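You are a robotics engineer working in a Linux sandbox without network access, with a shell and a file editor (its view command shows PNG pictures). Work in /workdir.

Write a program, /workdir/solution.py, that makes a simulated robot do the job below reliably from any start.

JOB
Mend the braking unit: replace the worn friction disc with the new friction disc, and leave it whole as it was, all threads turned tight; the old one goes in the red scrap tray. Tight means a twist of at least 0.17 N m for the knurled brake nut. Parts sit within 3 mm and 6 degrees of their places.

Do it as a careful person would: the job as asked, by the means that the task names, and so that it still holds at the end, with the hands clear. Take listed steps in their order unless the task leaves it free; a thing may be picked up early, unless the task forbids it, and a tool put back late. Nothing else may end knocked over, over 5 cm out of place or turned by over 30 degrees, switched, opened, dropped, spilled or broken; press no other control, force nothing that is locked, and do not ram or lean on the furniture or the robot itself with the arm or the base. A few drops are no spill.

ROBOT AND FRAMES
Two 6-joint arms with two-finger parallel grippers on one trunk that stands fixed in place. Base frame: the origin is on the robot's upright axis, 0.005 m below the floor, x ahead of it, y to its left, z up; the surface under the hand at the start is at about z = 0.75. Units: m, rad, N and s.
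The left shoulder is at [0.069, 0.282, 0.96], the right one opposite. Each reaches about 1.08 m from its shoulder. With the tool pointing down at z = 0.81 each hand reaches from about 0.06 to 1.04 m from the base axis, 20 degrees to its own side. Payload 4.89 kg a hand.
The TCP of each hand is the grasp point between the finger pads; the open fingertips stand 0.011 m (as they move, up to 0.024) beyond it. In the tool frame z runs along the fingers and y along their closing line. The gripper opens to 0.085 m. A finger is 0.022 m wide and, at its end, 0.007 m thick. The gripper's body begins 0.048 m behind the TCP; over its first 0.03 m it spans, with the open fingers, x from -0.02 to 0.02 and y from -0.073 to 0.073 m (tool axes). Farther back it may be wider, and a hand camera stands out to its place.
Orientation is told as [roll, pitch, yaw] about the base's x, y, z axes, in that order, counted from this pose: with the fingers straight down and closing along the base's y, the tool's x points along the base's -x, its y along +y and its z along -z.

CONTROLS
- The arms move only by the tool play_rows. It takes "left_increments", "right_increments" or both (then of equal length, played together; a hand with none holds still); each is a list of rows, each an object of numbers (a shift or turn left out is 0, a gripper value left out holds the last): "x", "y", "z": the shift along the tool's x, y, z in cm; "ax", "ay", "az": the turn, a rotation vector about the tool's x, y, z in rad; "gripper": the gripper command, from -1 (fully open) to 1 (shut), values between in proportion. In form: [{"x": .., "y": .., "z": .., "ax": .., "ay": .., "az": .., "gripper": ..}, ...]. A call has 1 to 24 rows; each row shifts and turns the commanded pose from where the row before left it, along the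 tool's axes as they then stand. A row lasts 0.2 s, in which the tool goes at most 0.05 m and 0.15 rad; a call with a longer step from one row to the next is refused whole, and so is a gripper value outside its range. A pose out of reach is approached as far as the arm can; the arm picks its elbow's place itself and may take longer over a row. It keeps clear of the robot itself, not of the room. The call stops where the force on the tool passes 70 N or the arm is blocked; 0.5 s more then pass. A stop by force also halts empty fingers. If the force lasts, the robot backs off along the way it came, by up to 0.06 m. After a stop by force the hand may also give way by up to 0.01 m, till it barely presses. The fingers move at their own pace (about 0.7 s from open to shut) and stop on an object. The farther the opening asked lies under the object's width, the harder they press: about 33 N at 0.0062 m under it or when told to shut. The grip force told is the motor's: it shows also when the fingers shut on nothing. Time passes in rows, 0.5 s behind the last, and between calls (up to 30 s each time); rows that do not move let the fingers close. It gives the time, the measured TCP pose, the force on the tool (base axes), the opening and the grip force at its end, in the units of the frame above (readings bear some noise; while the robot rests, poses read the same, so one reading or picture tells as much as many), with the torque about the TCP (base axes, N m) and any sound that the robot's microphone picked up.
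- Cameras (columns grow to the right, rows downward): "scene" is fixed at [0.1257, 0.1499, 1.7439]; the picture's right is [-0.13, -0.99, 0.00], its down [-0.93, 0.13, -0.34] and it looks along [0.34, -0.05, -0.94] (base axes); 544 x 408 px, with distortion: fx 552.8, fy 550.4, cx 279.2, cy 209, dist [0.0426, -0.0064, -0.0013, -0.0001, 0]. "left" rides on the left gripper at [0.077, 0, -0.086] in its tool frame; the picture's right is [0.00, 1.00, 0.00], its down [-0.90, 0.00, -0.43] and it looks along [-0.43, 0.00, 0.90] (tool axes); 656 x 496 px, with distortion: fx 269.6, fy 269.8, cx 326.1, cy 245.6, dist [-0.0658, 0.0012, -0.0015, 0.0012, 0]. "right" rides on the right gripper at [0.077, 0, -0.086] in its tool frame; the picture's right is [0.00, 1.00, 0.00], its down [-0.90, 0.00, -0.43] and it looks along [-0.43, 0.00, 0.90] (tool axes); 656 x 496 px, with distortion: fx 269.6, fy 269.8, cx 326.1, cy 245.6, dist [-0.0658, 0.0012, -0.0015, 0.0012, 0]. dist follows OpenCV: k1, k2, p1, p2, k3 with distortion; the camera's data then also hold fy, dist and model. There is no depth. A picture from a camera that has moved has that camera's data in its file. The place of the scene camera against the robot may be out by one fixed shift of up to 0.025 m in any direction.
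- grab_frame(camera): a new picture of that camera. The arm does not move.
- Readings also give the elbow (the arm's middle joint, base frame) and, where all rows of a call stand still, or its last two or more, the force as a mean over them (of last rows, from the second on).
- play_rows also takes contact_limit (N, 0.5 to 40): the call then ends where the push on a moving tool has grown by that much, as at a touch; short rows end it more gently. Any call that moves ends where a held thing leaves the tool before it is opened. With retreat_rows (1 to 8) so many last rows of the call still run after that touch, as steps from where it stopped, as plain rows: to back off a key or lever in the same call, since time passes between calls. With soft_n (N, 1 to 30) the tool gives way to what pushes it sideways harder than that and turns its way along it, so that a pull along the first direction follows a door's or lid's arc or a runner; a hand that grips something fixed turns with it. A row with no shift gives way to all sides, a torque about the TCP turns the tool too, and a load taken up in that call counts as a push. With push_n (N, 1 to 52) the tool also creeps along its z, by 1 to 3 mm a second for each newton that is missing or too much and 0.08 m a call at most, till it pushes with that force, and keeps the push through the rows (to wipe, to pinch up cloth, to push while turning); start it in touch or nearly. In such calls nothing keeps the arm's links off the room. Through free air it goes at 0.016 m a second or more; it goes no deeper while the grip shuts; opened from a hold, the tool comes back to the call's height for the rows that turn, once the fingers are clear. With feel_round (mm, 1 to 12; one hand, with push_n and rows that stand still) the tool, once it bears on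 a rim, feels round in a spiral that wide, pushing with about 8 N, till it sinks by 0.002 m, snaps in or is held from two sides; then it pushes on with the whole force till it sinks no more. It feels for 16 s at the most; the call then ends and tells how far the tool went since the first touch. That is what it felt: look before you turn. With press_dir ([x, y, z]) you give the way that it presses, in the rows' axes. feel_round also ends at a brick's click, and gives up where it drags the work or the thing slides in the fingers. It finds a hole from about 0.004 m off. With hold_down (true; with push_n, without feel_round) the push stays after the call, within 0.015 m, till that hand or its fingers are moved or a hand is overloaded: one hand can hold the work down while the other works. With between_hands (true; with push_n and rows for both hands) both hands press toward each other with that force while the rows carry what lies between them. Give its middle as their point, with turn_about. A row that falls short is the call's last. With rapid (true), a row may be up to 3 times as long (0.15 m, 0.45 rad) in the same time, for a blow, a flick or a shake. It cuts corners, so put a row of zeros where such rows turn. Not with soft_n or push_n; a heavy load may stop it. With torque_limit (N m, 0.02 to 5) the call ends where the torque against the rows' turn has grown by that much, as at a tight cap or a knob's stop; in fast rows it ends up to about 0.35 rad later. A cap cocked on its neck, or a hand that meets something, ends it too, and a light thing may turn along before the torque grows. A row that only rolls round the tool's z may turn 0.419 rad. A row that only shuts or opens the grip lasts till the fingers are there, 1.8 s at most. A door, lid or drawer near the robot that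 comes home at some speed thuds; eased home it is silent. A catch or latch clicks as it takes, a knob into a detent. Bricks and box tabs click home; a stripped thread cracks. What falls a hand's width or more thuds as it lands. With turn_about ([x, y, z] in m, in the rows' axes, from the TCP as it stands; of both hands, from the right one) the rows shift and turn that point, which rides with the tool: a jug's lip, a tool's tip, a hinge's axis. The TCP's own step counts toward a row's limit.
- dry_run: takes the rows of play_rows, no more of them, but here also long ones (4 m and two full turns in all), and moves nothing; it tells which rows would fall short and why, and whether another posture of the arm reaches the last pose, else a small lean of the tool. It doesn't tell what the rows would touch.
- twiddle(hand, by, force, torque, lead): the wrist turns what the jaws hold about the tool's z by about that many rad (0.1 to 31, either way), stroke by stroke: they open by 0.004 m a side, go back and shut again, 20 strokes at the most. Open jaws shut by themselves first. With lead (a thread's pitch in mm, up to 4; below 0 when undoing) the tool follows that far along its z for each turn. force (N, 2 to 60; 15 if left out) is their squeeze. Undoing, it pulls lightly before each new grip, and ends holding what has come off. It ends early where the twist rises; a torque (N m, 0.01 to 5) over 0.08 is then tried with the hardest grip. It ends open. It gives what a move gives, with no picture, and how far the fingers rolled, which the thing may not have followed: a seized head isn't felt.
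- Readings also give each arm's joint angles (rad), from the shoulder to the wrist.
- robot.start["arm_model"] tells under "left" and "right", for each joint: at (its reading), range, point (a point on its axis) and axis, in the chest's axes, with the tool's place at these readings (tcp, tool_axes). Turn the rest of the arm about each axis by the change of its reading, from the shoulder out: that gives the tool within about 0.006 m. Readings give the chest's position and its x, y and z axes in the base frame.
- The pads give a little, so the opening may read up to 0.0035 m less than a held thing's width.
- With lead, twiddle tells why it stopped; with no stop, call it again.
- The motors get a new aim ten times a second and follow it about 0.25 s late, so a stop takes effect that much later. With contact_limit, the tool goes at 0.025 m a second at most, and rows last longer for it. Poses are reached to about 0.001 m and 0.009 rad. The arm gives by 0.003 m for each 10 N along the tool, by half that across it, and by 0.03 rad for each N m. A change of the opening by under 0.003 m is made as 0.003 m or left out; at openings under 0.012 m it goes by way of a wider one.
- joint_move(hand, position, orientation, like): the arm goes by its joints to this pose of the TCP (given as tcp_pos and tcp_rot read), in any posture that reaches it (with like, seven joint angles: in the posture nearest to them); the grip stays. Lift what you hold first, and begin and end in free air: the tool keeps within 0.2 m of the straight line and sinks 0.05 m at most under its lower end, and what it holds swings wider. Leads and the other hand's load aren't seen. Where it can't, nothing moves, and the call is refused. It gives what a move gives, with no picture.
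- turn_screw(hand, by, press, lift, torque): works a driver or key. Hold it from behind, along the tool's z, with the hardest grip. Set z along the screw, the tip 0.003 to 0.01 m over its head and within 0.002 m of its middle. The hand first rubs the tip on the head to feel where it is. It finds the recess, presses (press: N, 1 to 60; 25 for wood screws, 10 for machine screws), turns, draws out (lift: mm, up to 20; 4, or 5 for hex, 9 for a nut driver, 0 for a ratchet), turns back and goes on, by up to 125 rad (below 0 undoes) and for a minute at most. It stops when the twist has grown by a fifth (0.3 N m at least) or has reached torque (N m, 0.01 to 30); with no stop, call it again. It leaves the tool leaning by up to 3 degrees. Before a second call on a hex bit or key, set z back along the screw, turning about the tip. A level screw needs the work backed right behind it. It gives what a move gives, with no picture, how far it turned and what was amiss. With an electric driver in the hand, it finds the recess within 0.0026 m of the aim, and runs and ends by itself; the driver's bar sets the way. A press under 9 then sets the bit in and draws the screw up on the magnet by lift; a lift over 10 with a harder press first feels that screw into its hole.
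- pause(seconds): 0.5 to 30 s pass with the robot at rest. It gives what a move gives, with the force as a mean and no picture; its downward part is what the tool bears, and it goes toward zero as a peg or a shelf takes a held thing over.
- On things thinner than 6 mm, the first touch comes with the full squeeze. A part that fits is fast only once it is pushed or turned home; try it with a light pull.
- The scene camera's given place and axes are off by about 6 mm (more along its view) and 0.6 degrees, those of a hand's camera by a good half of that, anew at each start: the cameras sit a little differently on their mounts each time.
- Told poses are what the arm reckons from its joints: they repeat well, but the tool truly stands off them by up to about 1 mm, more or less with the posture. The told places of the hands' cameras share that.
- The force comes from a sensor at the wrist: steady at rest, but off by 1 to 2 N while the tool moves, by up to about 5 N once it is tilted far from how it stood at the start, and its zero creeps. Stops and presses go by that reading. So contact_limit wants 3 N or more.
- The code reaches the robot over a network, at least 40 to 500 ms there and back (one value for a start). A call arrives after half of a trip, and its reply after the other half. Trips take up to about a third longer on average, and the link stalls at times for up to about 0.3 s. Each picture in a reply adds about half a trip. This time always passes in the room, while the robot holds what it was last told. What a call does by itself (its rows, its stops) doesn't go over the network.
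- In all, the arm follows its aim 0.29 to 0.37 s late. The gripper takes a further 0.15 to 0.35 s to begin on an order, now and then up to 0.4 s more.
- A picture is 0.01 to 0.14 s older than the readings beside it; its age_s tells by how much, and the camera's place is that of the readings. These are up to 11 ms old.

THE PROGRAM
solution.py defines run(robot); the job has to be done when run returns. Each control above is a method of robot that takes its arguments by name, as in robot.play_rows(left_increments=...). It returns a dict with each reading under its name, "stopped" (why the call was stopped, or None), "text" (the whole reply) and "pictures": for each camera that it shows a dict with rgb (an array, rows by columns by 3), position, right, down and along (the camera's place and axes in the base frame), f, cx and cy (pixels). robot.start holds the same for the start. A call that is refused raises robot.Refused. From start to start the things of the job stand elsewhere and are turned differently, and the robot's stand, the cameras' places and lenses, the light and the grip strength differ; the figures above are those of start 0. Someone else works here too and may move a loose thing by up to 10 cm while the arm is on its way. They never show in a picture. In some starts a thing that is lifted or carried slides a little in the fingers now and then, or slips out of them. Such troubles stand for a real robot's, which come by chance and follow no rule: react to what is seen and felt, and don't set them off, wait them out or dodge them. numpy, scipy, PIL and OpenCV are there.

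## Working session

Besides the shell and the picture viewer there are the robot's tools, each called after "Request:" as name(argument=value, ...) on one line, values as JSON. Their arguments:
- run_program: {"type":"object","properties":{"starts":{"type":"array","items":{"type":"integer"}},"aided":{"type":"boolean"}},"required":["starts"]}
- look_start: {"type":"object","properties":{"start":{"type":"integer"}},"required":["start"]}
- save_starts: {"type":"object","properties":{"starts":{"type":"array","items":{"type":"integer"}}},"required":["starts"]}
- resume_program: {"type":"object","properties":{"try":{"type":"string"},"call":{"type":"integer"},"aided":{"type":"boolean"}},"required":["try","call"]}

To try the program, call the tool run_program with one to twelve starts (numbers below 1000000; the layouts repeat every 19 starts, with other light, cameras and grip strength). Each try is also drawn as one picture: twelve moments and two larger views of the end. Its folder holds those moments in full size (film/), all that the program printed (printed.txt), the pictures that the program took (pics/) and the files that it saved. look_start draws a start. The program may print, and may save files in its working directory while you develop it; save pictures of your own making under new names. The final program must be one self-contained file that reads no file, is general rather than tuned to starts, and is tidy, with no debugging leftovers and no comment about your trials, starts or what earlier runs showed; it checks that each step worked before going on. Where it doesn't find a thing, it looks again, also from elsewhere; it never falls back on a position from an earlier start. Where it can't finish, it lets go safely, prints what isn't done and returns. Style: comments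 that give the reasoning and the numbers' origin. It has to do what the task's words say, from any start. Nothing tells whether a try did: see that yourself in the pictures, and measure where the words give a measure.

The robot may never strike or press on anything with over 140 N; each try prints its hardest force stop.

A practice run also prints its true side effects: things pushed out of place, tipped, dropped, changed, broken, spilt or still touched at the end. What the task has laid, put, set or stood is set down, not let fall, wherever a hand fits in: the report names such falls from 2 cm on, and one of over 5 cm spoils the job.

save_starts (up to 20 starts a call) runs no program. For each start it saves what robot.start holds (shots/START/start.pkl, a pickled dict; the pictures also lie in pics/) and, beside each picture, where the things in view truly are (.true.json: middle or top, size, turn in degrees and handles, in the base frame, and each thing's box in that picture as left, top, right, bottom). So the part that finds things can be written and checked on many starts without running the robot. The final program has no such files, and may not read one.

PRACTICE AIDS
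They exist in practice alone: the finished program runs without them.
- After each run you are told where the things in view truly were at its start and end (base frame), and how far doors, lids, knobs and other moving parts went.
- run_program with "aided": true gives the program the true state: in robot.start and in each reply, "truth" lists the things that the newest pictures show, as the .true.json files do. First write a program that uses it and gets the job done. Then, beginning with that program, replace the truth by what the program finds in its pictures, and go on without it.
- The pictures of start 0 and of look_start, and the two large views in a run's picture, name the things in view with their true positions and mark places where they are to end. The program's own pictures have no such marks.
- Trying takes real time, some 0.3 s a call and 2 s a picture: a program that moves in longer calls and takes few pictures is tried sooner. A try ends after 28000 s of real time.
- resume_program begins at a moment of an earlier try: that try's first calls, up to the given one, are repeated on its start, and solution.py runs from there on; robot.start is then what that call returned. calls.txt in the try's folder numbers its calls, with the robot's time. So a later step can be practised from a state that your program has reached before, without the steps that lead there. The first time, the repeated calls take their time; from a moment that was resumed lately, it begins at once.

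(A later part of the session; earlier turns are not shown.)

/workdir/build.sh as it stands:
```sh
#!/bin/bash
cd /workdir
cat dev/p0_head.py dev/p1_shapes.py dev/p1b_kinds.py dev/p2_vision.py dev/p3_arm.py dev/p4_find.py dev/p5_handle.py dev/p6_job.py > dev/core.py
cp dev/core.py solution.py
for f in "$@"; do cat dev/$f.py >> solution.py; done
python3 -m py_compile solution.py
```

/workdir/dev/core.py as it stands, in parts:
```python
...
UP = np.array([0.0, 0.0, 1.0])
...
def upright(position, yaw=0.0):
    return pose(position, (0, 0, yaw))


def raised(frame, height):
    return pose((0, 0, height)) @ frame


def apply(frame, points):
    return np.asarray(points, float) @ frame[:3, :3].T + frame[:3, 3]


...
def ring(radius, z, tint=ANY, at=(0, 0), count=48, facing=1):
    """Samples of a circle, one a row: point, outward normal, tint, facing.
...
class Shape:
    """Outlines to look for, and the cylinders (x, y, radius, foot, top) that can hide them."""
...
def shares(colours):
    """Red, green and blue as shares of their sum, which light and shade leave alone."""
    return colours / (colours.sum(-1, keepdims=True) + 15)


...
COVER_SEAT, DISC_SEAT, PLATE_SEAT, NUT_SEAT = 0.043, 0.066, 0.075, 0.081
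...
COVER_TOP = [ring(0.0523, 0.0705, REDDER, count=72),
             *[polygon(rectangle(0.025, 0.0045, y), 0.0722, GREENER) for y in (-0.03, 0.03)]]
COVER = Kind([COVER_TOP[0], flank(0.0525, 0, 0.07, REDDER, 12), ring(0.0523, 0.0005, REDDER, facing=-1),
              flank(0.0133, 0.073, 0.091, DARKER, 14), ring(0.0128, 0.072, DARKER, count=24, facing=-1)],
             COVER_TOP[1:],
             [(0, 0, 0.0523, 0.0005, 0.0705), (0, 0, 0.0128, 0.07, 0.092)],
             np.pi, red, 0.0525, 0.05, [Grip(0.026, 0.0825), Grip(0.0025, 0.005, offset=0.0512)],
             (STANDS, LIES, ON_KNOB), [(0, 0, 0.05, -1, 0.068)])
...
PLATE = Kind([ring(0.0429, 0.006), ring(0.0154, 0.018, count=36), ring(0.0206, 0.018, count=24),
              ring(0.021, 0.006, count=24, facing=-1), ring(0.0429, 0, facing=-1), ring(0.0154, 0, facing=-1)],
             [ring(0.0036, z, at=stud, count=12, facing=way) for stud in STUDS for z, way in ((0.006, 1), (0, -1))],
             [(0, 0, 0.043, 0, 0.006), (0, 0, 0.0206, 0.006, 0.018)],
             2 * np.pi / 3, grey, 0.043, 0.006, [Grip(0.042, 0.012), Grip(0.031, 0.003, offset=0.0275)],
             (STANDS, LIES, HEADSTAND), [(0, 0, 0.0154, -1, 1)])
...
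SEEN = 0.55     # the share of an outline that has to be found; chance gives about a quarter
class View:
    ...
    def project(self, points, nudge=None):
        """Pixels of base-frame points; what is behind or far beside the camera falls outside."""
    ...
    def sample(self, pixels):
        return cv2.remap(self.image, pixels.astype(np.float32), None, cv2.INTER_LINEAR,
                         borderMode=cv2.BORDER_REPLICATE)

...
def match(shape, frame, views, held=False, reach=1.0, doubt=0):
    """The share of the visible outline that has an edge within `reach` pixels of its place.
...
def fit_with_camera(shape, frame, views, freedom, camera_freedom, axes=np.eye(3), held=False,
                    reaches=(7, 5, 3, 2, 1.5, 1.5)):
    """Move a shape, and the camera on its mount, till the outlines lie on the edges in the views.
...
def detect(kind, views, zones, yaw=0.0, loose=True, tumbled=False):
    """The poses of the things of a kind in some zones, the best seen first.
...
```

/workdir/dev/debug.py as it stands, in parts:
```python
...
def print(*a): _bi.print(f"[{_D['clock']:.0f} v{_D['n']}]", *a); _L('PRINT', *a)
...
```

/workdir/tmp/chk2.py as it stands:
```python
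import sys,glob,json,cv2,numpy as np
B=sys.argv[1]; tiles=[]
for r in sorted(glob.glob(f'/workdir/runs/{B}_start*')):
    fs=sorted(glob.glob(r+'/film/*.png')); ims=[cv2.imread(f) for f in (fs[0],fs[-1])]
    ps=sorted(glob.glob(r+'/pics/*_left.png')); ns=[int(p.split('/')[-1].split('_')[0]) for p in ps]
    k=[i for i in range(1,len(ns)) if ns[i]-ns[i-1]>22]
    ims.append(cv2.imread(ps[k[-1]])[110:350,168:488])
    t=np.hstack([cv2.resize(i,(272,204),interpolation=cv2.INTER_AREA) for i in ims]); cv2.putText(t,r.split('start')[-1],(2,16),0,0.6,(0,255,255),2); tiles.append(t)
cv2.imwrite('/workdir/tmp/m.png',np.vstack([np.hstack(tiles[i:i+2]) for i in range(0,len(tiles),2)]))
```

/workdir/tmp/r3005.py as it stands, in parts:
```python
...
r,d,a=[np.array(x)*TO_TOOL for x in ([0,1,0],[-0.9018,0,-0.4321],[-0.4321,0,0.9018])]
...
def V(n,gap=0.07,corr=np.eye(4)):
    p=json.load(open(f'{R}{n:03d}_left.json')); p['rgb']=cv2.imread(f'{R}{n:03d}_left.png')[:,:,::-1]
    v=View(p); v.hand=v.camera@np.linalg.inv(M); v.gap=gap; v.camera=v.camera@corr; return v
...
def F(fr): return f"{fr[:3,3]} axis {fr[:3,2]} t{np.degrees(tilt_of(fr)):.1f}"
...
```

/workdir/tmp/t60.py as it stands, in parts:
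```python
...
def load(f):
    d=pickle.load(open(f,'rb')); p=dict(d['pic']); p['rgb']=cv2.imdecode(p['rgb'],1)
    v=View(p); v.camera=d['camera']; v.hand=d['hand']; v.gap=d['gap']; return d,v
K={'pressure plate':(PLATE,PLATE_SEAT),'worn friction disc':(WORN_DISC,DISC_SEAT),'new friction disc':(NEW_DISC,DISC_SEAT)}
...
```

```bash
cd /workdir && for r in runs/04[123]_*; do echo $r; grep "inspect the pressure plate\|placing the pressure\|PRINT" $r/log.txt | sed 's/ \[[^]]*\]//g' | cut -c1-110 | head -8; done; ./build.sh; md5sum solution.py; awk 'length>120' solution.py; diff tmp/final35.py solution.py
```

```text
runs/04[123]_*
5187b5460580ad04359d562b53ed6b46  solution.py
280c280
<              (STANDS, HEADSTAND), [(0, 0, 0.0154, -1, 1)])
---
>              (STANDS, LIES, HEADSTAND), [(0, 0, 0.0154, -1, 1)])
580a581,590
> def either_way(kind, frame, views):
>     """A pose or its reverse, whichever fits better: the two ends of a round part look much alike.
> 
>     It is turned over within its whole height, and so that its lowest step stays where it is.
>     """
>     reverses = [refine(kind, frame @ pose(height * UP, (np.pi, 0, 0)), views, loose=True)
>                 for height in (kind.height, kind.shape.solids[0][4])]
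>     return max([frame, *reverses], key=lambda way: match(kind.shape, way, views, doubt=30))
> 
> 
602,603c612,613
<             guesses = [fit(kind.rounds, guess, views, [0.02, 0.02, 0.005 * loose, 0, 0, 0], reaches=(9, 5))
<                        for guess in guesses]
---
>             freedom = [0.02, 0.02, 0.005 * loose, 0, 0, 0.2 * tumbled]
>             guesses = [fit(kind.rounds, guess, views, freedom, reaches=(9, 5)) for guess in guesses]
608,609c618,619
<     if found and tumbled:   # the two ends of a round part look much alike
<         found.append(refine(kind, max(found, key=merit) @ pose(kind.height * UP, (np.pi, 0, 0)), views, loose))
---
>     if found and tumbled:
>         found.append(either_way(kind, max(found, key=merit), views))
1070a1081,1084
>         if part is self.plate:      # the bare armature's rim may pass for it, but not the unit as a whole
>             bare, covered = (match(unit_kind(True, plate, []).shape, self.unit, [view]) for plate in (False, True))
>             if bare > covered:
>                 return False
1098c1112,1113
<         zones = [((*around[:2, 3], self.table), half, (0,))]
---
>         centre = *around[:2, 3], self.table
>         zones = [(centre, half, (0,))]
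1100a1116,1117
>             if part.kind.radius > part.kind.height:     # a flat part may have stayed up on its rim
>                 zones += [(centre, half, (part.kind.radius - part.kind.middle[2],))]
1139c1156,1158
<                 frame = next(chain(near, found), frame if seen else None)
---
>                 if seen and not found:
>                     found = [either_way(part.kind, frame, views) if part.handled else frame]
>                 frame = next(chain(near, found), None)
1173c1192,1193
<         self.overviews = []
---
>         # A part that has to be turned over needs more choice, as the hand will lean far.
>         self.overviews, wanted = [], 40 if tilt_of(part.frame) > 0.5 else 20
1177,1178c1197,1199
<             # A part that has to be turned over needs more choice, as the hand will lean far.
<             if len(self.free_spots(part)) > (40 if tilt_of(part.frame) > 0.5 else 20):
---
>             if self.arm.load and len(self.overviews) == 3:      # the fourth place may lie past the table's edge
>                 wanted = 0
>             if len(self.free_spots(part)) > wanted:
1237c1258
< # The plate's rim is too thin to stand on; let go at a tilt under 84 degrees, it settles on its foot.
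---
> # The plate is not safe on its thin rim; let go at a tilt under 84 degrees, it settles on its foot.
1287c1308
<         Scrap may as well lie on its face.
---
>         Scrap may as well lie on its face.  The plate is let go as flat as a hand leaning by 45 degrees gets it.
1289c1310,1311
<         return STANDS, {self.plate: PLATE_TIPS, self.worn: HEADSTAND}.get(part, LIES), None
---
>         slant = np.clip(tilt_of(self.arm.grip) - np.pi / 4, 0, PLATE_TIPS) if self.arm.load else PLATE_TIPS
>         return STANDS, {self.plate: slant, self.worn: HEADSTAND}.get(part, LIES), None
1431a1454,1456
>         if part is self.plate and tilt_of(arm.grip) > LIES:
>             # It leans on the finger in its bore, which would draw it upright again if it rose at once.
>             arm.feel(0.03 * arm.aim[:3, 2] * (1, 1, 0), 8)
1465a1491,1492
>             # Held aslant, the plate may swing flat in the jaws before it bears.
>             beyond = 0.012 + (arm.load is self.plate) * PLATE.radius * np.sin(tilt_of(hand @ arm.grip))
1467c1494
<                 touched = arm.feel((hand[2, 3] - 0.012 - arm.aim[2, 3]) * UP, force, fine=0.02)
---
>                 touched = arm.feel((hand[2, 3] - beyond - arm.aim[2, 3]) * UP, force, fine=beyond + 0.008)grep: runs/04[123]_*/log.txt: No such file or directory
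```

```bash
cd /workdir && cp solution.py tmp/final41.py && cp -r dev dev_bak41 && md5sum solution.py && grep -c "truth\|pickle\|open(" solution.py
```

```text
5187b5460580ad04359d562b53ed6b46  solution.py
0
```

Request:
run_program(starts=[3021,3022,3023,3024,3025,3026,3027,3028,3029,3030,3031,3032])

```text
start 3021: the program ran to its end; ended at 1388 s after 588 calls; force stops 0; side effects: none; picture: runs/041_start3021/film.png
truly, at the start (base frame, m): braking unit middle [0.454, 0.14, 0.797], turned -55.0 degrees; new friction disc middle [0.424, 0.449, 0.77], turned 122.0 degrees; red brake cover middle [0.454, 0.14, 0.841], turned -55.0 degrees; red scrap tray top [0.586, -0.144, 0.756], turned -82.0 degrees; brake leaflet middle [0.73, 0.137, 0.885], turned -82.0 degrees; spares board middle [0.483, 0.454, 0.756], turned -78.0 degrees; red scrap tray middle [0.586, -0.144, 0.765], turned -82.0 degrees
truly, at the end (base frame, m): braking unit middle [0.454, 0.14, 0.797], turned -55.0 degrees; red brake cover middle [0.454, 0.14, 0.841], turned -55.0 degrees; worn friction disc middle [0.587, -0.145, 0.766], turned -67.0 degrees; red scrap tray top [0.586, -0.144, 0.756], turned -82.0 degrees; brake leaflet middle [0.73, 0.137, 0.885], turned -82.0 degrees; red scrap tray middle [0.586, -0.144, 0.765], turned -82.0 degrees; spares board middle [0.483, 0.454, 0.756], turned -78.0 degrees
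nut 1 is down and holds 0.23 N m
fit and tighten nut 2: nut 2 is not down and tight (0.04 N m)
nut 2 is down and holds 0.21 N m
fit and tighten nut 3: nut 3 has slid in the fingers
nut 3 is down and holds 0.23 N m
the cover is home, pressed with 27 N
Done: the new disc is in, the nuts are tight, the cover is on, the worn disc is in the tray.

start 3022: the program ran to its end; ended at 1086 s after 483 calls; force stops 0; side effects: none; picture: runs/041_start3022/film.png
truly, at the start (base frame, m): braking unit middle [0.401, 0.357, 0.793], turned -40.0 degrees; new friction disc middle [0.44, 0.567, 0.766], turned 0.0 degrees; red brake cover middle [0.401, 0.357, 0.837], turned -40.0 degrees; red scrap tray top [0.565, -0.04, 0.752], turned -60.0 degrees; spares board middle [0.467, 0.561, 0.752], turned -85.0 degrees; brake leaflet middle [0.7, 0.357, 0.881], turned -84.0 degrees; red scrap tray middle [0.565, -0.04, 0.761], turned -60.0 degrees
truly, at the end (base frame, m): braking unit middle [0.401, 0.357, 0.793], turned -39.0 degrees; red brake cover middle [0.401, 0.357, 0.837], turned -40.0 degrees; worn friction disc middle [0.566, -0.039, 0.762], turned -91.0 degrees; red scrap tray top [0.565, -0.04, 0.752], turned -60.0 degrees; brake leaflet middle [0.7, 0.357, 0.881], turned -84.0 degrees; spares board middle [0.467, 0.561, 0.752], turned -85.0 degrees
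nut 1 is down and holds 0.25 N m
nut 2 is down and holds 0.29 N m
nut 3 is down and holds 0.21 N m
the cover is home, pressed with 21 N
Done: the new disc is in, the nuts are tight, the cover is on, the worn disc is in the tray.

start 3023: the program ran to its end; ended at 1238 s after 518 calls; force stops 0; side effects: none; picture: runs/041_start3023/film.png
truly, at the start (base frame, m): braking unit middle [0.666, 0.091, 0.788], turned -99.0 degrees; new friction disc middle [0.863, 0.327, 0.761], turned 60.0 degrees; red brake cover middle [0.666, 0.091, 0.832], turned -99.0 degrees; red scrap tray top [0.602, -0.14, 0.747], turned -113.0 degrees; red scrap tray middle [0.602, -0.14, 0.755], turned -113.0 degrees; spares board middle [0.902, 0.352, 0.747], turned -125.0 degrees
truly, at the end (base frame, m): braking unit middle [0.666, 0.091, 0.788], turned -99.0 degrees; red brake cover middle [0.666, 0.091, 0.832], turned -100.0 degrees; worn friction disc middle [0.602, -0.14, 0.757], turned -126.0 degrees; red scrap tray top [0.602, -0.14, 0.747], turned -113.0 degrees; brake leaflet middle [0.93, 0.002, 0.876], turned -127.0 degrees; red scrap tray middle [0.602, -0.14, 0.755], turned -113.0 degrees
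fit the pressure plate: the pressure plate has slipped out of the fingers
nut 1 is down and holds 0.21 N m
nut 2 is down and holds 0.21 N m
nut 3 is down and holds 0.24 N m
the cover is home, pressed with 16 N
Done: the new disc is in, the nuts are tight, the cover is on, the worn disc is in the tray.

start 3024: the program ran to its end; ended at 1079 s after 482 calls; force stops 0; side effects: none; picture: runs/041_start3024/film.png
truly, at the start (base frame, m): braking unit middle [0.732, 0.141, 0.797], turned -111.0 degrees; new friction disc middle [0.829, 0.314, 0.769], turned -147.0 degrees; red brake cover middle [0.732, 0.141, 0.842], turned -111.0 degrees; red scrap tray top [0.617, -0.187, 0.756], turned -124.0 degrees; red scrap tray middle [0.617, -0.187, 0.765], turned -124.0 degrees; spares board middle [0.889, 0.296, 0.756], turned -121.0 degrees
truly, at the end (base frame, m): braking unit middle [0.732, 0.141, 0.797], turned -111.0 degrees; red brake cover middle [0.732, 0.141, 0.842], turned -111.0 degrees; worn friction disc middle [0.617, -0.188, 0.767], turned -158.0 degrees; red scrap tray top [0.617, -0.187, 0.756], turned -124.0 degrees; brake leaflet middle [0.955, -0.005, 0.885], turned -133.0 degrees; spares board middle [0.889, 0.296, 0.756], turned -121.0 degrees
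nut 1 is down and holds 0.21 N m
nut 2 is down and holds 0.23 N m
nut 3 is down and holds 0.21 N m
the cover is home, pressed with 15 N
Done: the new disc is in, the nuts are tight, the cover is on, the worn disc is in the tray.

start 3025: the program ran to its end; ended at 10124 s after 1669 calls; force stops 0; side effects: none; picture: runs/041_start3025/film.png
truly, at the start (base frame, m): braking unit middle [0.441, 0.107, 0.782], turned -166.0 degrees; new friction disc middle [0.568, 0.371, 0.754], turned 80.0 degrees; red brake cover middle [0.441, 0.107, 0.827], turned -166.0 degrees; red scrap tray top [0.541, -0.203, 0.741], turned -91.0 degrees; spares board middle [0.503, 0.336, 0.741], turned -91.0 degrees; red scrap tray middle [0.541, -0.203, 0.75], turned -91.0 degrees; brake leaflet middle [0.712, 0.014, 0.87], turned -88.0 degrees
truly, at the end (base frame, m): braking unit middle [0.441, 0.107, 0.782], turned -166.0 degrees; new friction disc middle [0.568, 0.371, 0.754], turned 80.0 degrees; pressure plate middle [0.448, 0.064, 0.812], turned 151.0 degrees; knurled brake nut middle [0.369, -0.124, 0.747], turned -123.0 degrees; knurled brake nut middle [0.671, 0.349, 0.75], turned 142.0 degrees; knurled brake nut middle [0.391, -0.051, 0.75], turned 103.0 degrees; red brake cover middle [0.596, 0.507, 0.783], turned -111.0 degrees; worn friction disc middle [0.441, 0.107, 0.813], turned -166.0 degrees; red scrap tray top [0.541, -0.203, 0.741], turned -91.0 degrees; brake leaflet middle [0.712, 0.014, 0.87], turned -88.0 degrees; spares board middle [0.503, 0.336, 0.741], turned -91.0 degrees; red scrap tray middle [0.541, -0.203, 0.75], turned -91.0 degrees
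undo nut 1: nut 1 has slipped out of the fingers
take the pressure plate off: the pressure plate has slipped out of the fingers
take the pressure plate off: the pressure plate is not to be seen
take the pressure plate off: the pressure plate is not to be seen
take the pressure plate off: the pressure plate is not to be seen
take the pressure plate off: the pressure plate is not to be seen
take the pressure plate off: the pressure plate is not to be seen
take the pressure plate off: the pressure plate is not to be seen
take the pressure plate off: the pressure plate is not to be seen
take the pressure plate off: the pressure plate is not to be seen
take the pressure plate off: the pressure plate is not to be seen
take the pressure plate off: the pressure plate is not to be seen
take the pressure plate off: the pressure plate is not to be seen
Not done: take the pressure plate off; put the worn disc in the scrap tray; fit the new disc; fit the pressure plate; fit and tighten nut 1; fit and tighten nut 2; fit and tighten nut 3; fit the cover; press the cover home; take the hand away

start 3026: the program ran to its end; ended at 1078 s after 486 calls; force stops 0; side effects: none; picture: runs/041_start3026/film.png
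truly, at the start (base frame, m): braking unit middle [0.47, 0.04, 0.791], turned -88.0 degrees; new friction disc middle [0.582, 0.281, 0.764], turned 131.0 degrees; red brake cover middle [0.47, 0.04, 0.835], turned -88.0 degrees; red scrap tray top [0.537, -0.295, 0.75], turned -99.0 degrees; red scrap tray middle [0.537, -0.295, 0.758], turned -99.0 degrees; spares board middle [0.603, 0.318, 0.75], turned -119.0 degrees; brake leaflet middle [0.745, -0.118, 0.878], turned -100.0 degrees
truly, at the end (base frame, m): braking unit middle [0.47, 0.04, 0.791], turned -88.0 degrees; red brake cover middle [0.47, 0.04, 0.835], turned -88.0 degrees; worn friction disc middle [0.538, -0.296, 0.76], turned -107.0 degrees; red scrap tray top [0.537, -0.295, 0.75], turned -99.0 degrees; brake leaflet middle [0.745, -0.118, 0.878], turned -100.0 degrees; spares board middle [0.603, 0.318, 0.75], turned -119.0 degrees
nut 1 is down and holds 0.25 N m
nut 2 is down and holds 0.24 N m
nut 3 is down and holds 0.21 N m
the cover is home, pressed with 26 N
Done: the new disc is in, the nuts are tight, the cover is on, the worn disc is in the tray.

start 3027: the program ran to its end; ended at 1223 s after 503 calls; force stops 0; side effects: none; picture: runs/041_start3027/film.png
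truly, at the start (base frame, m): braking unit middle [0.735, 0.148, 0.787], turned -158.0 degrees; new friction disc middle [0.732, 0.4, 0.753], turned -155.0 degrees; red brake cover middle [0.735, 0.148, 0.832], turned -158.0 degrees; red scrap tray top [0.635, -0.174, 0.746], turned -120.0 degrees; red scrap tray middle [0.635, -0.174, 0.755], turned -120.0 degrees; spares board middle [0.836, 0.312, 0.746], turned -106.0 degrees; brake leaflet middle [0.867, -0.148, 0.875], turned -121.0 degrees
truly, at the end (base frame, m): braking unit middle [0.735, 0.148, 0.787], turned -158.0 degrees; red brake cover middle [0.735, 0.148, 0.832], turned -158.0 degrees; worn friction disc middle [0.635, -0.173, 0.757], turned 173.0 degrees; red scrap tray top [0.635, -0.174, 0.746], turned -120.0 degrees; spares board middle [0.836, 0.312, 0.746], turned -106.0 degrees; brake leaflet middle [0.867, -0.148, 0.875], turned -121.0 degrees
nut 1 is down and holds 0.22 N m
nut 2 is down and holds 0.22 N m
nut 3 is down and holds 0.21 N m
the cover is home, pressed with 22 N
Done: the new disc is in, the nuts are tight, the cover is on, the worn disc is in the tray.

start 3028: the program ran to its end; ended at 1239 s after 497 calls; force stops 0; side effects: none; picture: runs/041_start3028/film.png
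truly, at the start (base frame, m): braking unit middle [0.47, 0.11, 0.788], turned -124.0 degrees; new friction disc middle [0.53, 0.404, 0.76], turned 25.0 degrees; red brake cover middle [0.47, 0.11, 0.832], turned -124.0 degrees; red scrap tray top [0.532, -0.15, 0.747], turned -89.0 degrees; brake leaflet middle [0.723, 0.16, 0.875], turned -96.0 degrees; red scrap tray middle [0.532, -0.15, 0.755], turned -89.0 degrees; spares board middle [0.519, 0.462, 0.747], turned -76.0 degrees
truly, at the end (base frame, m): braking unit middle [0.47, 0.11, 0.788], turned -124.0 degrees; red brake cover middle [0.47, 0.11, 0.832], turned -124.0 degrees; worn friction disc middle [0.533, -0.15, 0.757], turned -160.0 degrees; red scrap tray top [0.532, -0.15, 0.747], turned -89.0 degrees; brake leaflet middle [0.723, 0.16, 0.875], turned -96.0 degrees; red scrap tray middle [0.532, -0.15, 0.755], turned -89.0 degrees
nut 1 is down and holds 0.22 N m
nut 2 is down and holds 0.22 N m
nut 3 is down and holds 0.21 N m
the cover is home, pressed with 26 N
Done: the new disc is in, the nuts are tight, the cover is on, the worn disc is in the tray.

start 3029: the program ran to its end; ended at 1300 s after 553 calls; force stops 0; side effects: none; picture: runs/041_start3029/film.png
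truly, at the start (base frame, m): braking unit middle [0.898, 0.172, 0.789], turned 165.0 degrees; new friction disc middle [1.108, 0.232, 0.762], turned -2.0 degrees; red brake cover middle [0.898, 0.172, 0.833], turned 165.0 degrees; red scrap tray top [0.737, -0.184, 0.748], turned -140.0 degrees; red scrap tray middle [0.737, -0.184, 0.757], turned -140.0 degrees
truly, at the end (base frame, m): braking unit middle [0.898, 0.172, 0.789], turned 166.0 degrees; red brake cover middle [0.898, 0.172, 0.833], turned 166.0 degrees; worn friction disc middle [0.738, -0.185, 0.758], turned 147.0 degrees; red scrap tray top [0.737, -0.184, 0.748], turned -140.0 degrees; spares board middle [1.121, 0.231, 0.748], turned -139.0 degrees; brake leaflet middle [1.054, -0.153, 0.877], turned -140.0 degrees
nut 1 is down and holds 0.23 N m
nut 2 is down and holds 0.21 N m
nut 3 is down and holds 0.27 N m
the cover is home, pressed with 24 N
Done: the new disc is in, the nuts are tight, the cover is on, the worn disc is in the tray.

start 3030: the program ran to its end; ended at 1827 s after 758 calls; force stops 0; side effects: none; picture: runs/041_start3030/film.png
truly, at the start (base frame, m): braking unit middle [0.719, 0.079, 0.787], turned -129.0 degrees; new friction disc middle [0.75, 0.492, 0.76], turned 56.0 degrees; red brake cover middle [0.719, 0.079, 0.831], turned -129.0 degrees; red scrap tray top [0.908, -0.102, 0.746], turned -69.0 degrees; spares board middle [0.765, 0.458, 0.746], turned -112.0 degrees
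truly, at the end (base frame, m): braking unit middle [0.719, 0.079, 0.787], turned -129.0 degrees; red brake cover middle [0.719, 0.079, 0.831], turned 51.0 degrees; worn friction disc middle [0.907, -0.102, 0.756], turned -114.0 degrees; red scrap tray top [0.908, -0.102, 0.746], turned -69.0 degrees; brake leaflet middle [1.016, 0.235, 0.874], turned -84.0 degrees; red scrap tray middle [0.908, -0.102, 0.754], turned -69.0 degrees
put the worn disc in the scrap tray: there is no room to set the worn disc down
fit the pressure plate: the pressure plate has been moved
nut 1 is down and holds 0.21 N m
nut 2 is down and holds 0.24 N m
nut 3 is down and holds 0.23 N m
fit the cover: the cover has slipped out of the fingers
fit the cover: the cover has slipped out of the fingers
the cover is home, pressed with 26 N
Done: the new disc is in, the nuts are tight, the cover is on, the worn disc is in the tray.

start 3031: the program ran to its end; ended at 1114 s after 496 calls; force stops 0; side effects: none; picture: runs/041_start3031/film.png
truly, at the start (base frame, m): braking unit middle [0.399, 0.305, 0.787], turned -102.0 degrees; new friction disc middle [0.512, 0.495, 0.76], turned -22.0 degrees; red brake cover middle [0.399, 0.305, 0.831], turned -102.0 degrees; red scrap tray top [0.568, -0.11, 0.746], turned -91.0 degrees; spares board middle [0.528, 0.47, 0.746], turned -103.0 degrees; red scrap tray middle [0.568, -0.11, 0.754], turned -91.0 degrees; brake leaflet middle [0.754, 0.087, 0.874], turned -92.0 degrees
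truly, at the end (base frame, m): braking unit middle [0.398, 0.305, 0.787], turned -102.0 degrees; red brake cover middle [0.398, 0.305, 0.831], turned -101.0 degrees; worn friction disc middle [0.568, -0.11, 0.756], turned -156.0 degrees; red scrap tray top [0.568, -0.11, 0.746], turned -91.0 degrees; spares board middle [0.528, 0.47, 0.746], turned -103.0 degrees
nut 1 is down and holds 0.22 N m
nut 2 is down and holds 0.21 N m
nut 3 is down and holds 0.21 N m
the cover is home, pressed with 23 N
Done: the new disc is in, the nuts are tight, the cover is on, the worn disc is in the tray.

start 3032: the program ran to its end; ended at 1331 s after 537 calls; force stops 0; side effects: none; picture: runs/041_start3032/film.png
truly, at the start (base frame, m): braking unit middle [0.673, 0.13, 0.781], turned -139.0 degrees; new friction disc middle [0.788, 0.408, 0.754], turned -119.0 degrees; red brake cover middle [0.673, 0.13, 0.826], turned -139.0 degrees; red scrap tray top [0.794, -0.17, 0.74], turned -74.0 degrees; spares board middle [0.798, 0.443, 0.74], turned -100.0 degrees; red scrap tray middle [0.794, -0.17, 0.749], turned -74.0 degrees
truly, at the end (base frame, m): braking unit middle [0.672, 0.131, 0.781], turned -139.0 degrees; red brake cover middle [0.672, 0.131, 0.826], turned -139.0 degrees; worn friction disc middle [0.793, -0.17, 0.751], turned -151.0 degrees; red scrap tray top [0.794, -0.17, 0.74], turned -74.0 degrees; brake leaflet middle [1.021, 0.18, 0.869], turned -97.0 degrees
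take the pressure plate off: the pressure plate has slipped out of the fingers
take the pressure plate off: the pressure plate has slipped out of the fingers
nut 1 is down and holds 0.21 N m
nut 2 is down and holds 0.23 N m
nut 3 is down and holds 0.21 N m
the cover is home, pressed with 22 N
Done: the new disc is in, the nuts are tight, the cover is on, the worn disc is in the tray.
```

```bash
cd /workdir && md5sum solution.py && mkdir -p keep && for s in 3025 3030 3021; do mkdir -p keep/$s; cp runs/041_start$s/pics/* keep/$s/ 2>/dev/null; done; du -sh keep; python3 tmp/chk2.py 041; cp tmp/m.png tmp/m041.png; ls keep/3025 | grep left.png | sed 's/_left.png//' | sort -n | head -100 | tr '\n' ' '; python3 - <<'E'
import cv2,numpy as np,glob
ns=sorted(int(p.split('/')[-1].split('_')[0]) for p in glob.glob('keep/3025/*_left.png'))
ns=ns[48:64]; t=[]
for n in ns:
    im=cv2.imread(f'keep/3025/{n:03d}_left.png'); im=cv2.resize(im,(400,302),interpolation=cv2.INTER_AREA); cv2.putText(im,str(n),(2,18),0,.7,(0,255,255),2); t.append(im)
cv2.imwrite('tmp/m.png',np.vstack([np.hstack(t[i:i+4]) for i in range(0,16,4)]))
E
```

```text
5187b5460580ad04359d562b53ed6b46  solution.py
426M	keep
000 005 009 013 015 018 022 026 036 038 041 045 048 052 054 057 061 063 067 070 072 076 080 091 100 103 107 142 146 148 151 153 157 159 161 166 175 183 187 216 222 227 254 261 263 266 270 283 285 288 293 295 297 299 303 305 308 310 312 315 317 319 323 325 328 331 333 336 338 342 344 346 349 352 355 357 359 363 365 367 370 372 375 377 379 381 383 385 388 390 392 394 397 399 402 404 406 410 412 414 
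```

View /workdir/tmp/m.png

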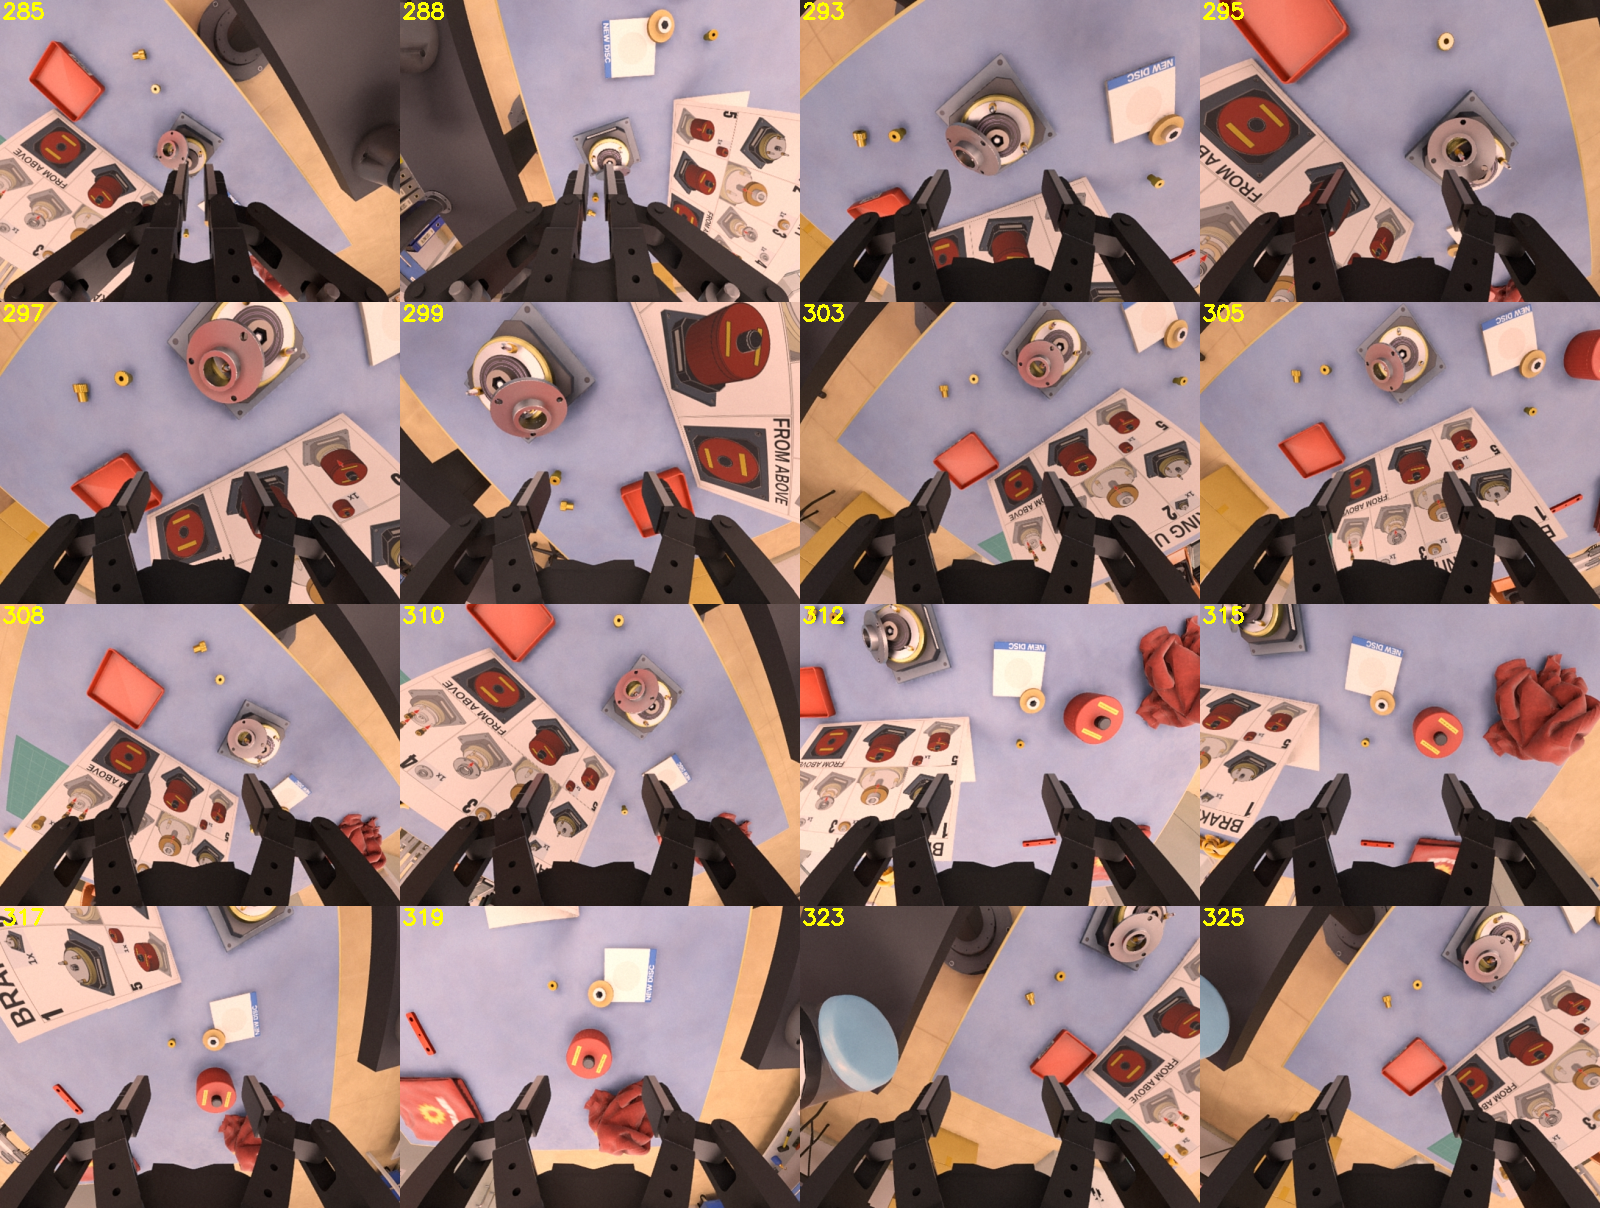

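```bash
cd /workdir/tmp && cat > r3025.py <<'E'
import r3005,core,time
from r3005 import *
r3005.R='/workdir/keep/3025/'
top=Shape(COVER_TOP,COVER.shape.solids); NS=(9,13,15,18,22)
fr,C=fit_with_camera(top,upright((0.441,0.107,0.7373+COVER_SEAT),np.radians(-166)),[V(n,0.085) for n in NS],[0.02,0.02,0,0,0,0.2],[0.004]*3+[0.006]*3,reaches=(16,16,12,8,5,3,2,1.5,1.5))
unit=raised(fr,-COVER_SEAT)
if __name__=='__main__':
  print([round(match(top,fr,[V(n,0.085,C)]),2) for n in NS])
  old=core.is_seen
  core.is_seen=lambda k,f,vs: sum(match(k.shape,f,[v])>SEEN for v in vs)>=2
  for ns in ((295,297,299),(303,305),(308,310),(323,325)):
    vs=[V(n,0.07,C) for n in ns]
    found=detect(PLATE,vs,[(unit[:3,3],0.11,np.arange(0.008,0.11,0.012))],0,tumbled=True); print(ns)
    for f in found:
        ins=apply(f,ring(0.7*PLATE.radius,PLATE.middle[2],count=24)[:,:3]); sh=[shares(v.sample(v.project(ins)[None]))[0] for v in vs]
        print('  ',F(f),[round(match(PLATE.shape,f,[v]),2) for v in vs],'r-b',[round(float(np.median(s[:,0]-s[:,2])),2) for s in sh],'g-b',[round(float(np.median(s[:,1]-s[:,2])),2) for s in sh],'passes old',old(PLATE,f,vs))
E
time python3 r3025.py
cat > t63.py <<'E'
from t60 import *
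def one2(f):
    try: d,v=load(f)
    except Exception: return []
    out=[]
    if d['load'] or not d['truth'] or d.get('unit') is None: return []
    for t in d['truth']:
        if t['name'] in K and 'centre' in t and t.get('tilt',0)<3 and np.hypot(*(np.array(t['centre'][:2])-v.hand[:2,3]))<0.03:
            k=K[t['name']][0]; fr=upright(np.array(t['centre'])-k.height/2*UP,np.radians(t['yaw']))
            if match(k.shape,fr,[v],reach=2.0)<0.7: continue
            s=shares(v.sample(v.project(apply(fr,ring(0.7*k.radius,k.middle[2],count=24)[:,:3]))[None]))[0]
            out.append((t['name'],np.median(s[:,0]-s[:,2]),np.median(np.minimum(s[:,0],s[:,1])-s[:,2]),np.median(s[:,0]-np.maximum(s[:,1],s[:,2]))))
        if t['name']=='red brake cover' and 'centre' in t and t.get('tilt',0)<3 and np.hypot(*(np.array(t['centre'][:2])-v.hand[:2,3]))<0.03 and v.gap>0.06:
            s=shares(v.sample(v.project(ring(0.02,0.024,count=24)[:,:3]+t['centre'])[None]))[0]
            out.append((t['name'],np.median(s[:,0]-s[:,2]),np.median(np.minimum(s[:,0],s[:,1])-s[:,2]),np.median(s[:,0]-np.maximum(s[:,1],s[:,2]))))
    return out
cv2.setNumThreads(1)
fs=[f for f in sorted(glob.glob('/workdir/runs/0[123][0-9]_*/v*.pkl')) if int(f.split('/')[3][:3])>=16][::2]
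with Pool(2) as p: R=sum(p.map(one2,fs,50),[])
for n in {r[0] for r in R}:
    a=np.array([r[1:] for r in R if r[0]==n]); print(n,len(a),*[f"{l} {np.round(np.percentile(a[:,i],[0,2,50,98,100]),2)}" for i,l in enumerate(('r-b','yellow','red'))])
E
time python3 t63.py
```

```text
[0.93, 0.96, 0.97, 0.98, 0.98]
(295, 297, 299)
(303, 305)
   [0.4482 0.0699 0.8031] axis [ 0.1029 -0.6058  0.7889] t37.9 [0.92, 0.86] r-b [0.18, 0.16] g-b [0.02, 0.02] passes old False
(308, 310)
   [0.4477 0.0709 0.8036] axis [ 0.1029 -0.5968  0.7958] t37.3 [0.91, 0.86] r-b [0.11, 0.17] g-b [0.02, 0.02] passes old False
(323, 325)
   [0.4485 0.0695 0.8036] axis [ 0.0949 -0.6063  0.7896] t37.9 [0.92, 0.93] r-b [0.1, 0.11] g-b [0.02, 0.02] passes old True
worn friction disc 224 r-b [-0.06 -0.04 -0.01  0.03  0.04] yellow [-0.06 -0.06 -0.02  0.01  0.02] red [-0.06 -0.04 -0.01  0.03  0.04]
red brake cover 202 r-b [0.14 0.16 0.23 0.32 0.34] yellow [-0.04 -0.02  0.01  0.05  0.06] red [0.14 0.15 0.22 0.29 0.3 ]
pressure plate 747 r-b [-0.05 -0.05 -0.01  0.03  0.05] yellow [-0.05 -0.05 -0.01  0.01  0.02] red [-0.05 -0.05 -0.02  0.03  0.04]
new friction disc 260 r-b [0.12 0.13 0.16 0.21 0.22] yellow [0.06 0.07 0.11 0.14 0.14] red [0.01 0.02 0.06 0.09 0.1 ]
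real	0m50.250s
user	0m50.180s
sys	0m0.152s

real	1m16.080s
user	1m19.435s
sys	0m30.105s
```

View /workdir/tmp/m041.png

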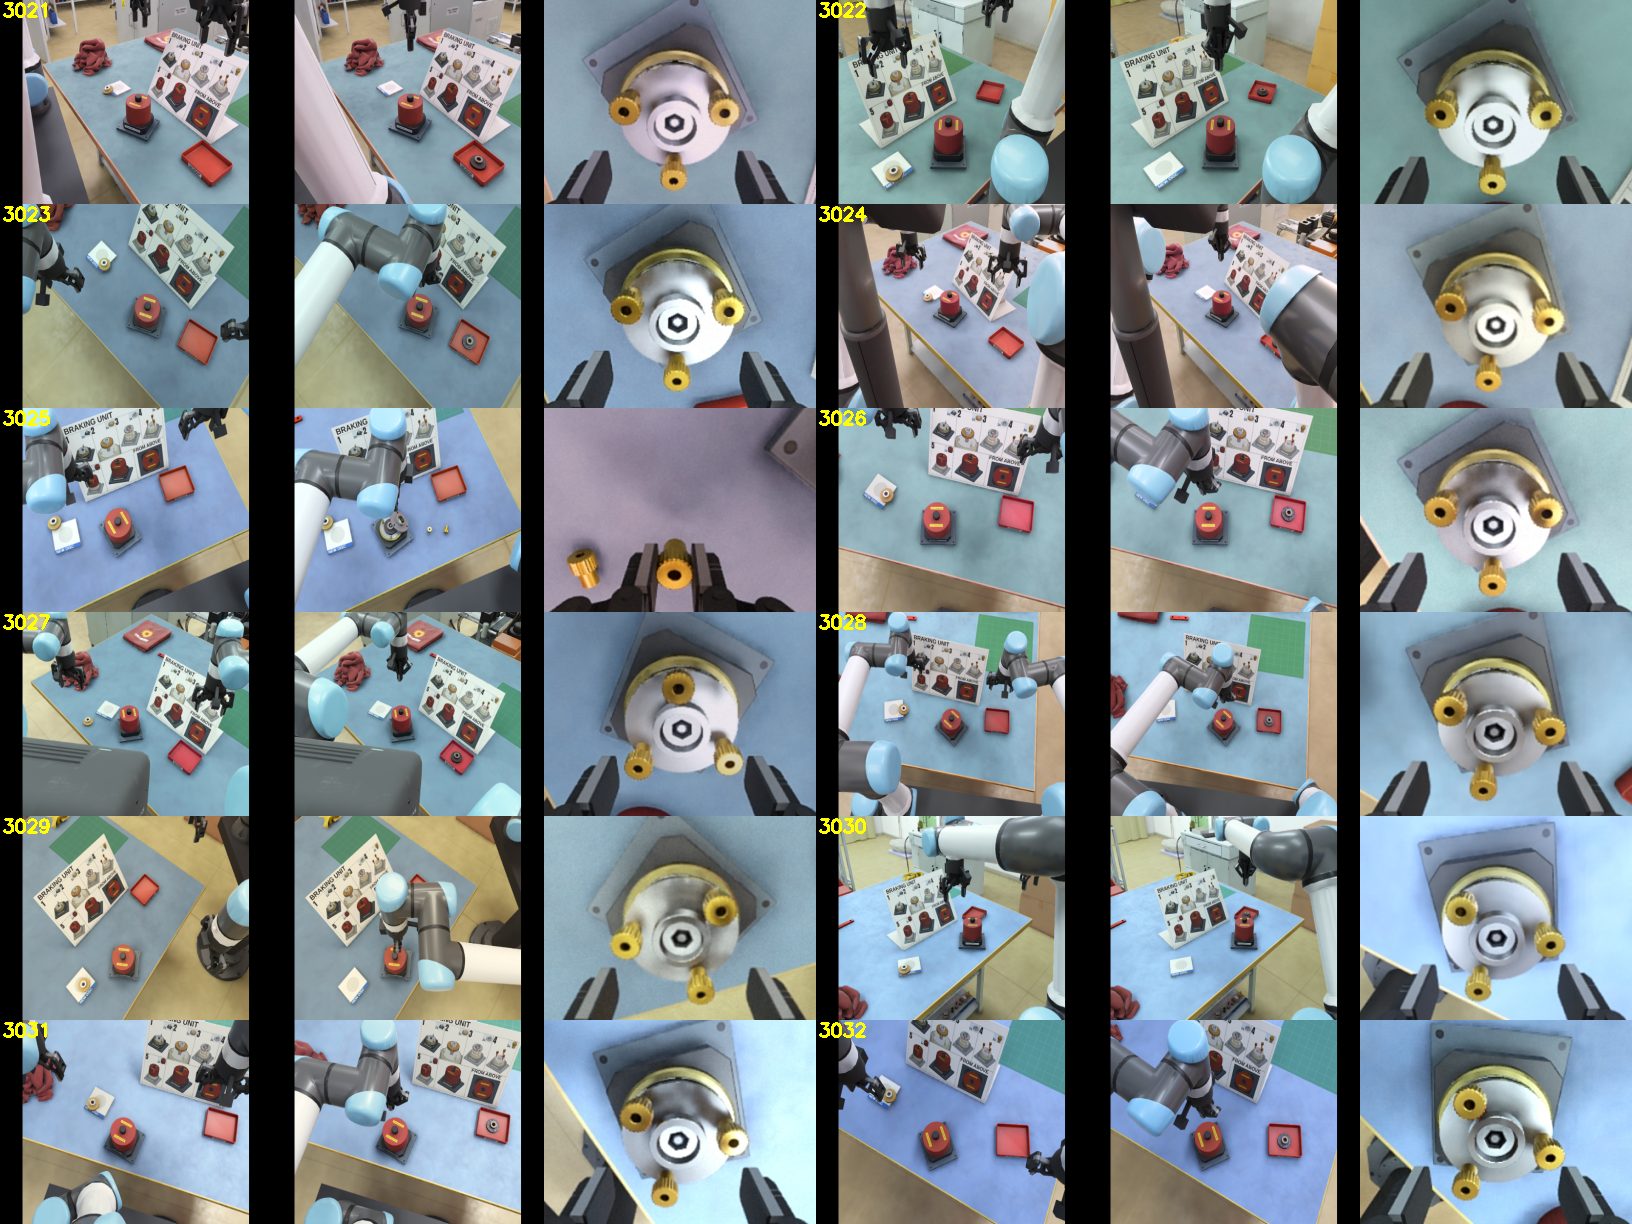

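```bash
cd /workdir && ls && md5sum solution.py tmp/final41.py && wc -l dev/p*.py solution.py && cat build.sh mk.sh && ls runs* tries* 2>/dev/null | tail -20
```

```text
__pycache__
build.sh
dev
dev_bak15
dev_bak17
dev_bak19
dev_bak21
dev_bak23
dev_bak26
dev_bak27
dev_bak33
dev_bak35
dev_bak41
keep
mk.sh
pics
runs
shots
solution.py
start0
tmp
5187b5460580ad04359d562b53ed6b46  solution.py
5187b5460580ad04359d562b53ed6b46  tmp/final41.py
    75 dev/p0_head.py
   112 dev/p1_shapes.py
   147 dev/p1b_kinds.py
   323 dev/p2_vision.py
   203 dev/p3_arm.py
   383 dev/p4_find.py
   317 dev/p5_handle.py
   318 dev/p6_job.py
    25 dev/probe.py
  1878 solution.py
  3781 total
#!/bin/bash
cd /workdir
cat dev/p0_head.py dev/p1_shapes.py dev/p1b_kinds.py dev/p2_vision.py dev/p3_arm.py dev/p4_find.py dev/p5_handle.py dev/p6_job.py > dev/core.py
cp dev/core.py solution.py
for f in "$@"; do cat dev/$f.py >> solution.py; done
python3 -m py_compile solution.py
#!/bin/bash
cd /workdir; cat dev/p0_head.py dev/p1_shapes.py dev/p1b_kinds.py dev/p2_vision.py dev/p3_arm.py dev/p4_find.py dev/p5_handle.py dev/p6_job.py > dev/core.py
038_start3005
039_start3002
039_start3003
039_start3004
039_start3005
039_start3016
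039_start3018
040_start3005
041_start3021
041_start3022
041_start3023
041_start3024
041_start3025
041_start3026
041_start3027
041_start3028
041_start3029
041_start3030
041_start3031
041_start3032
```

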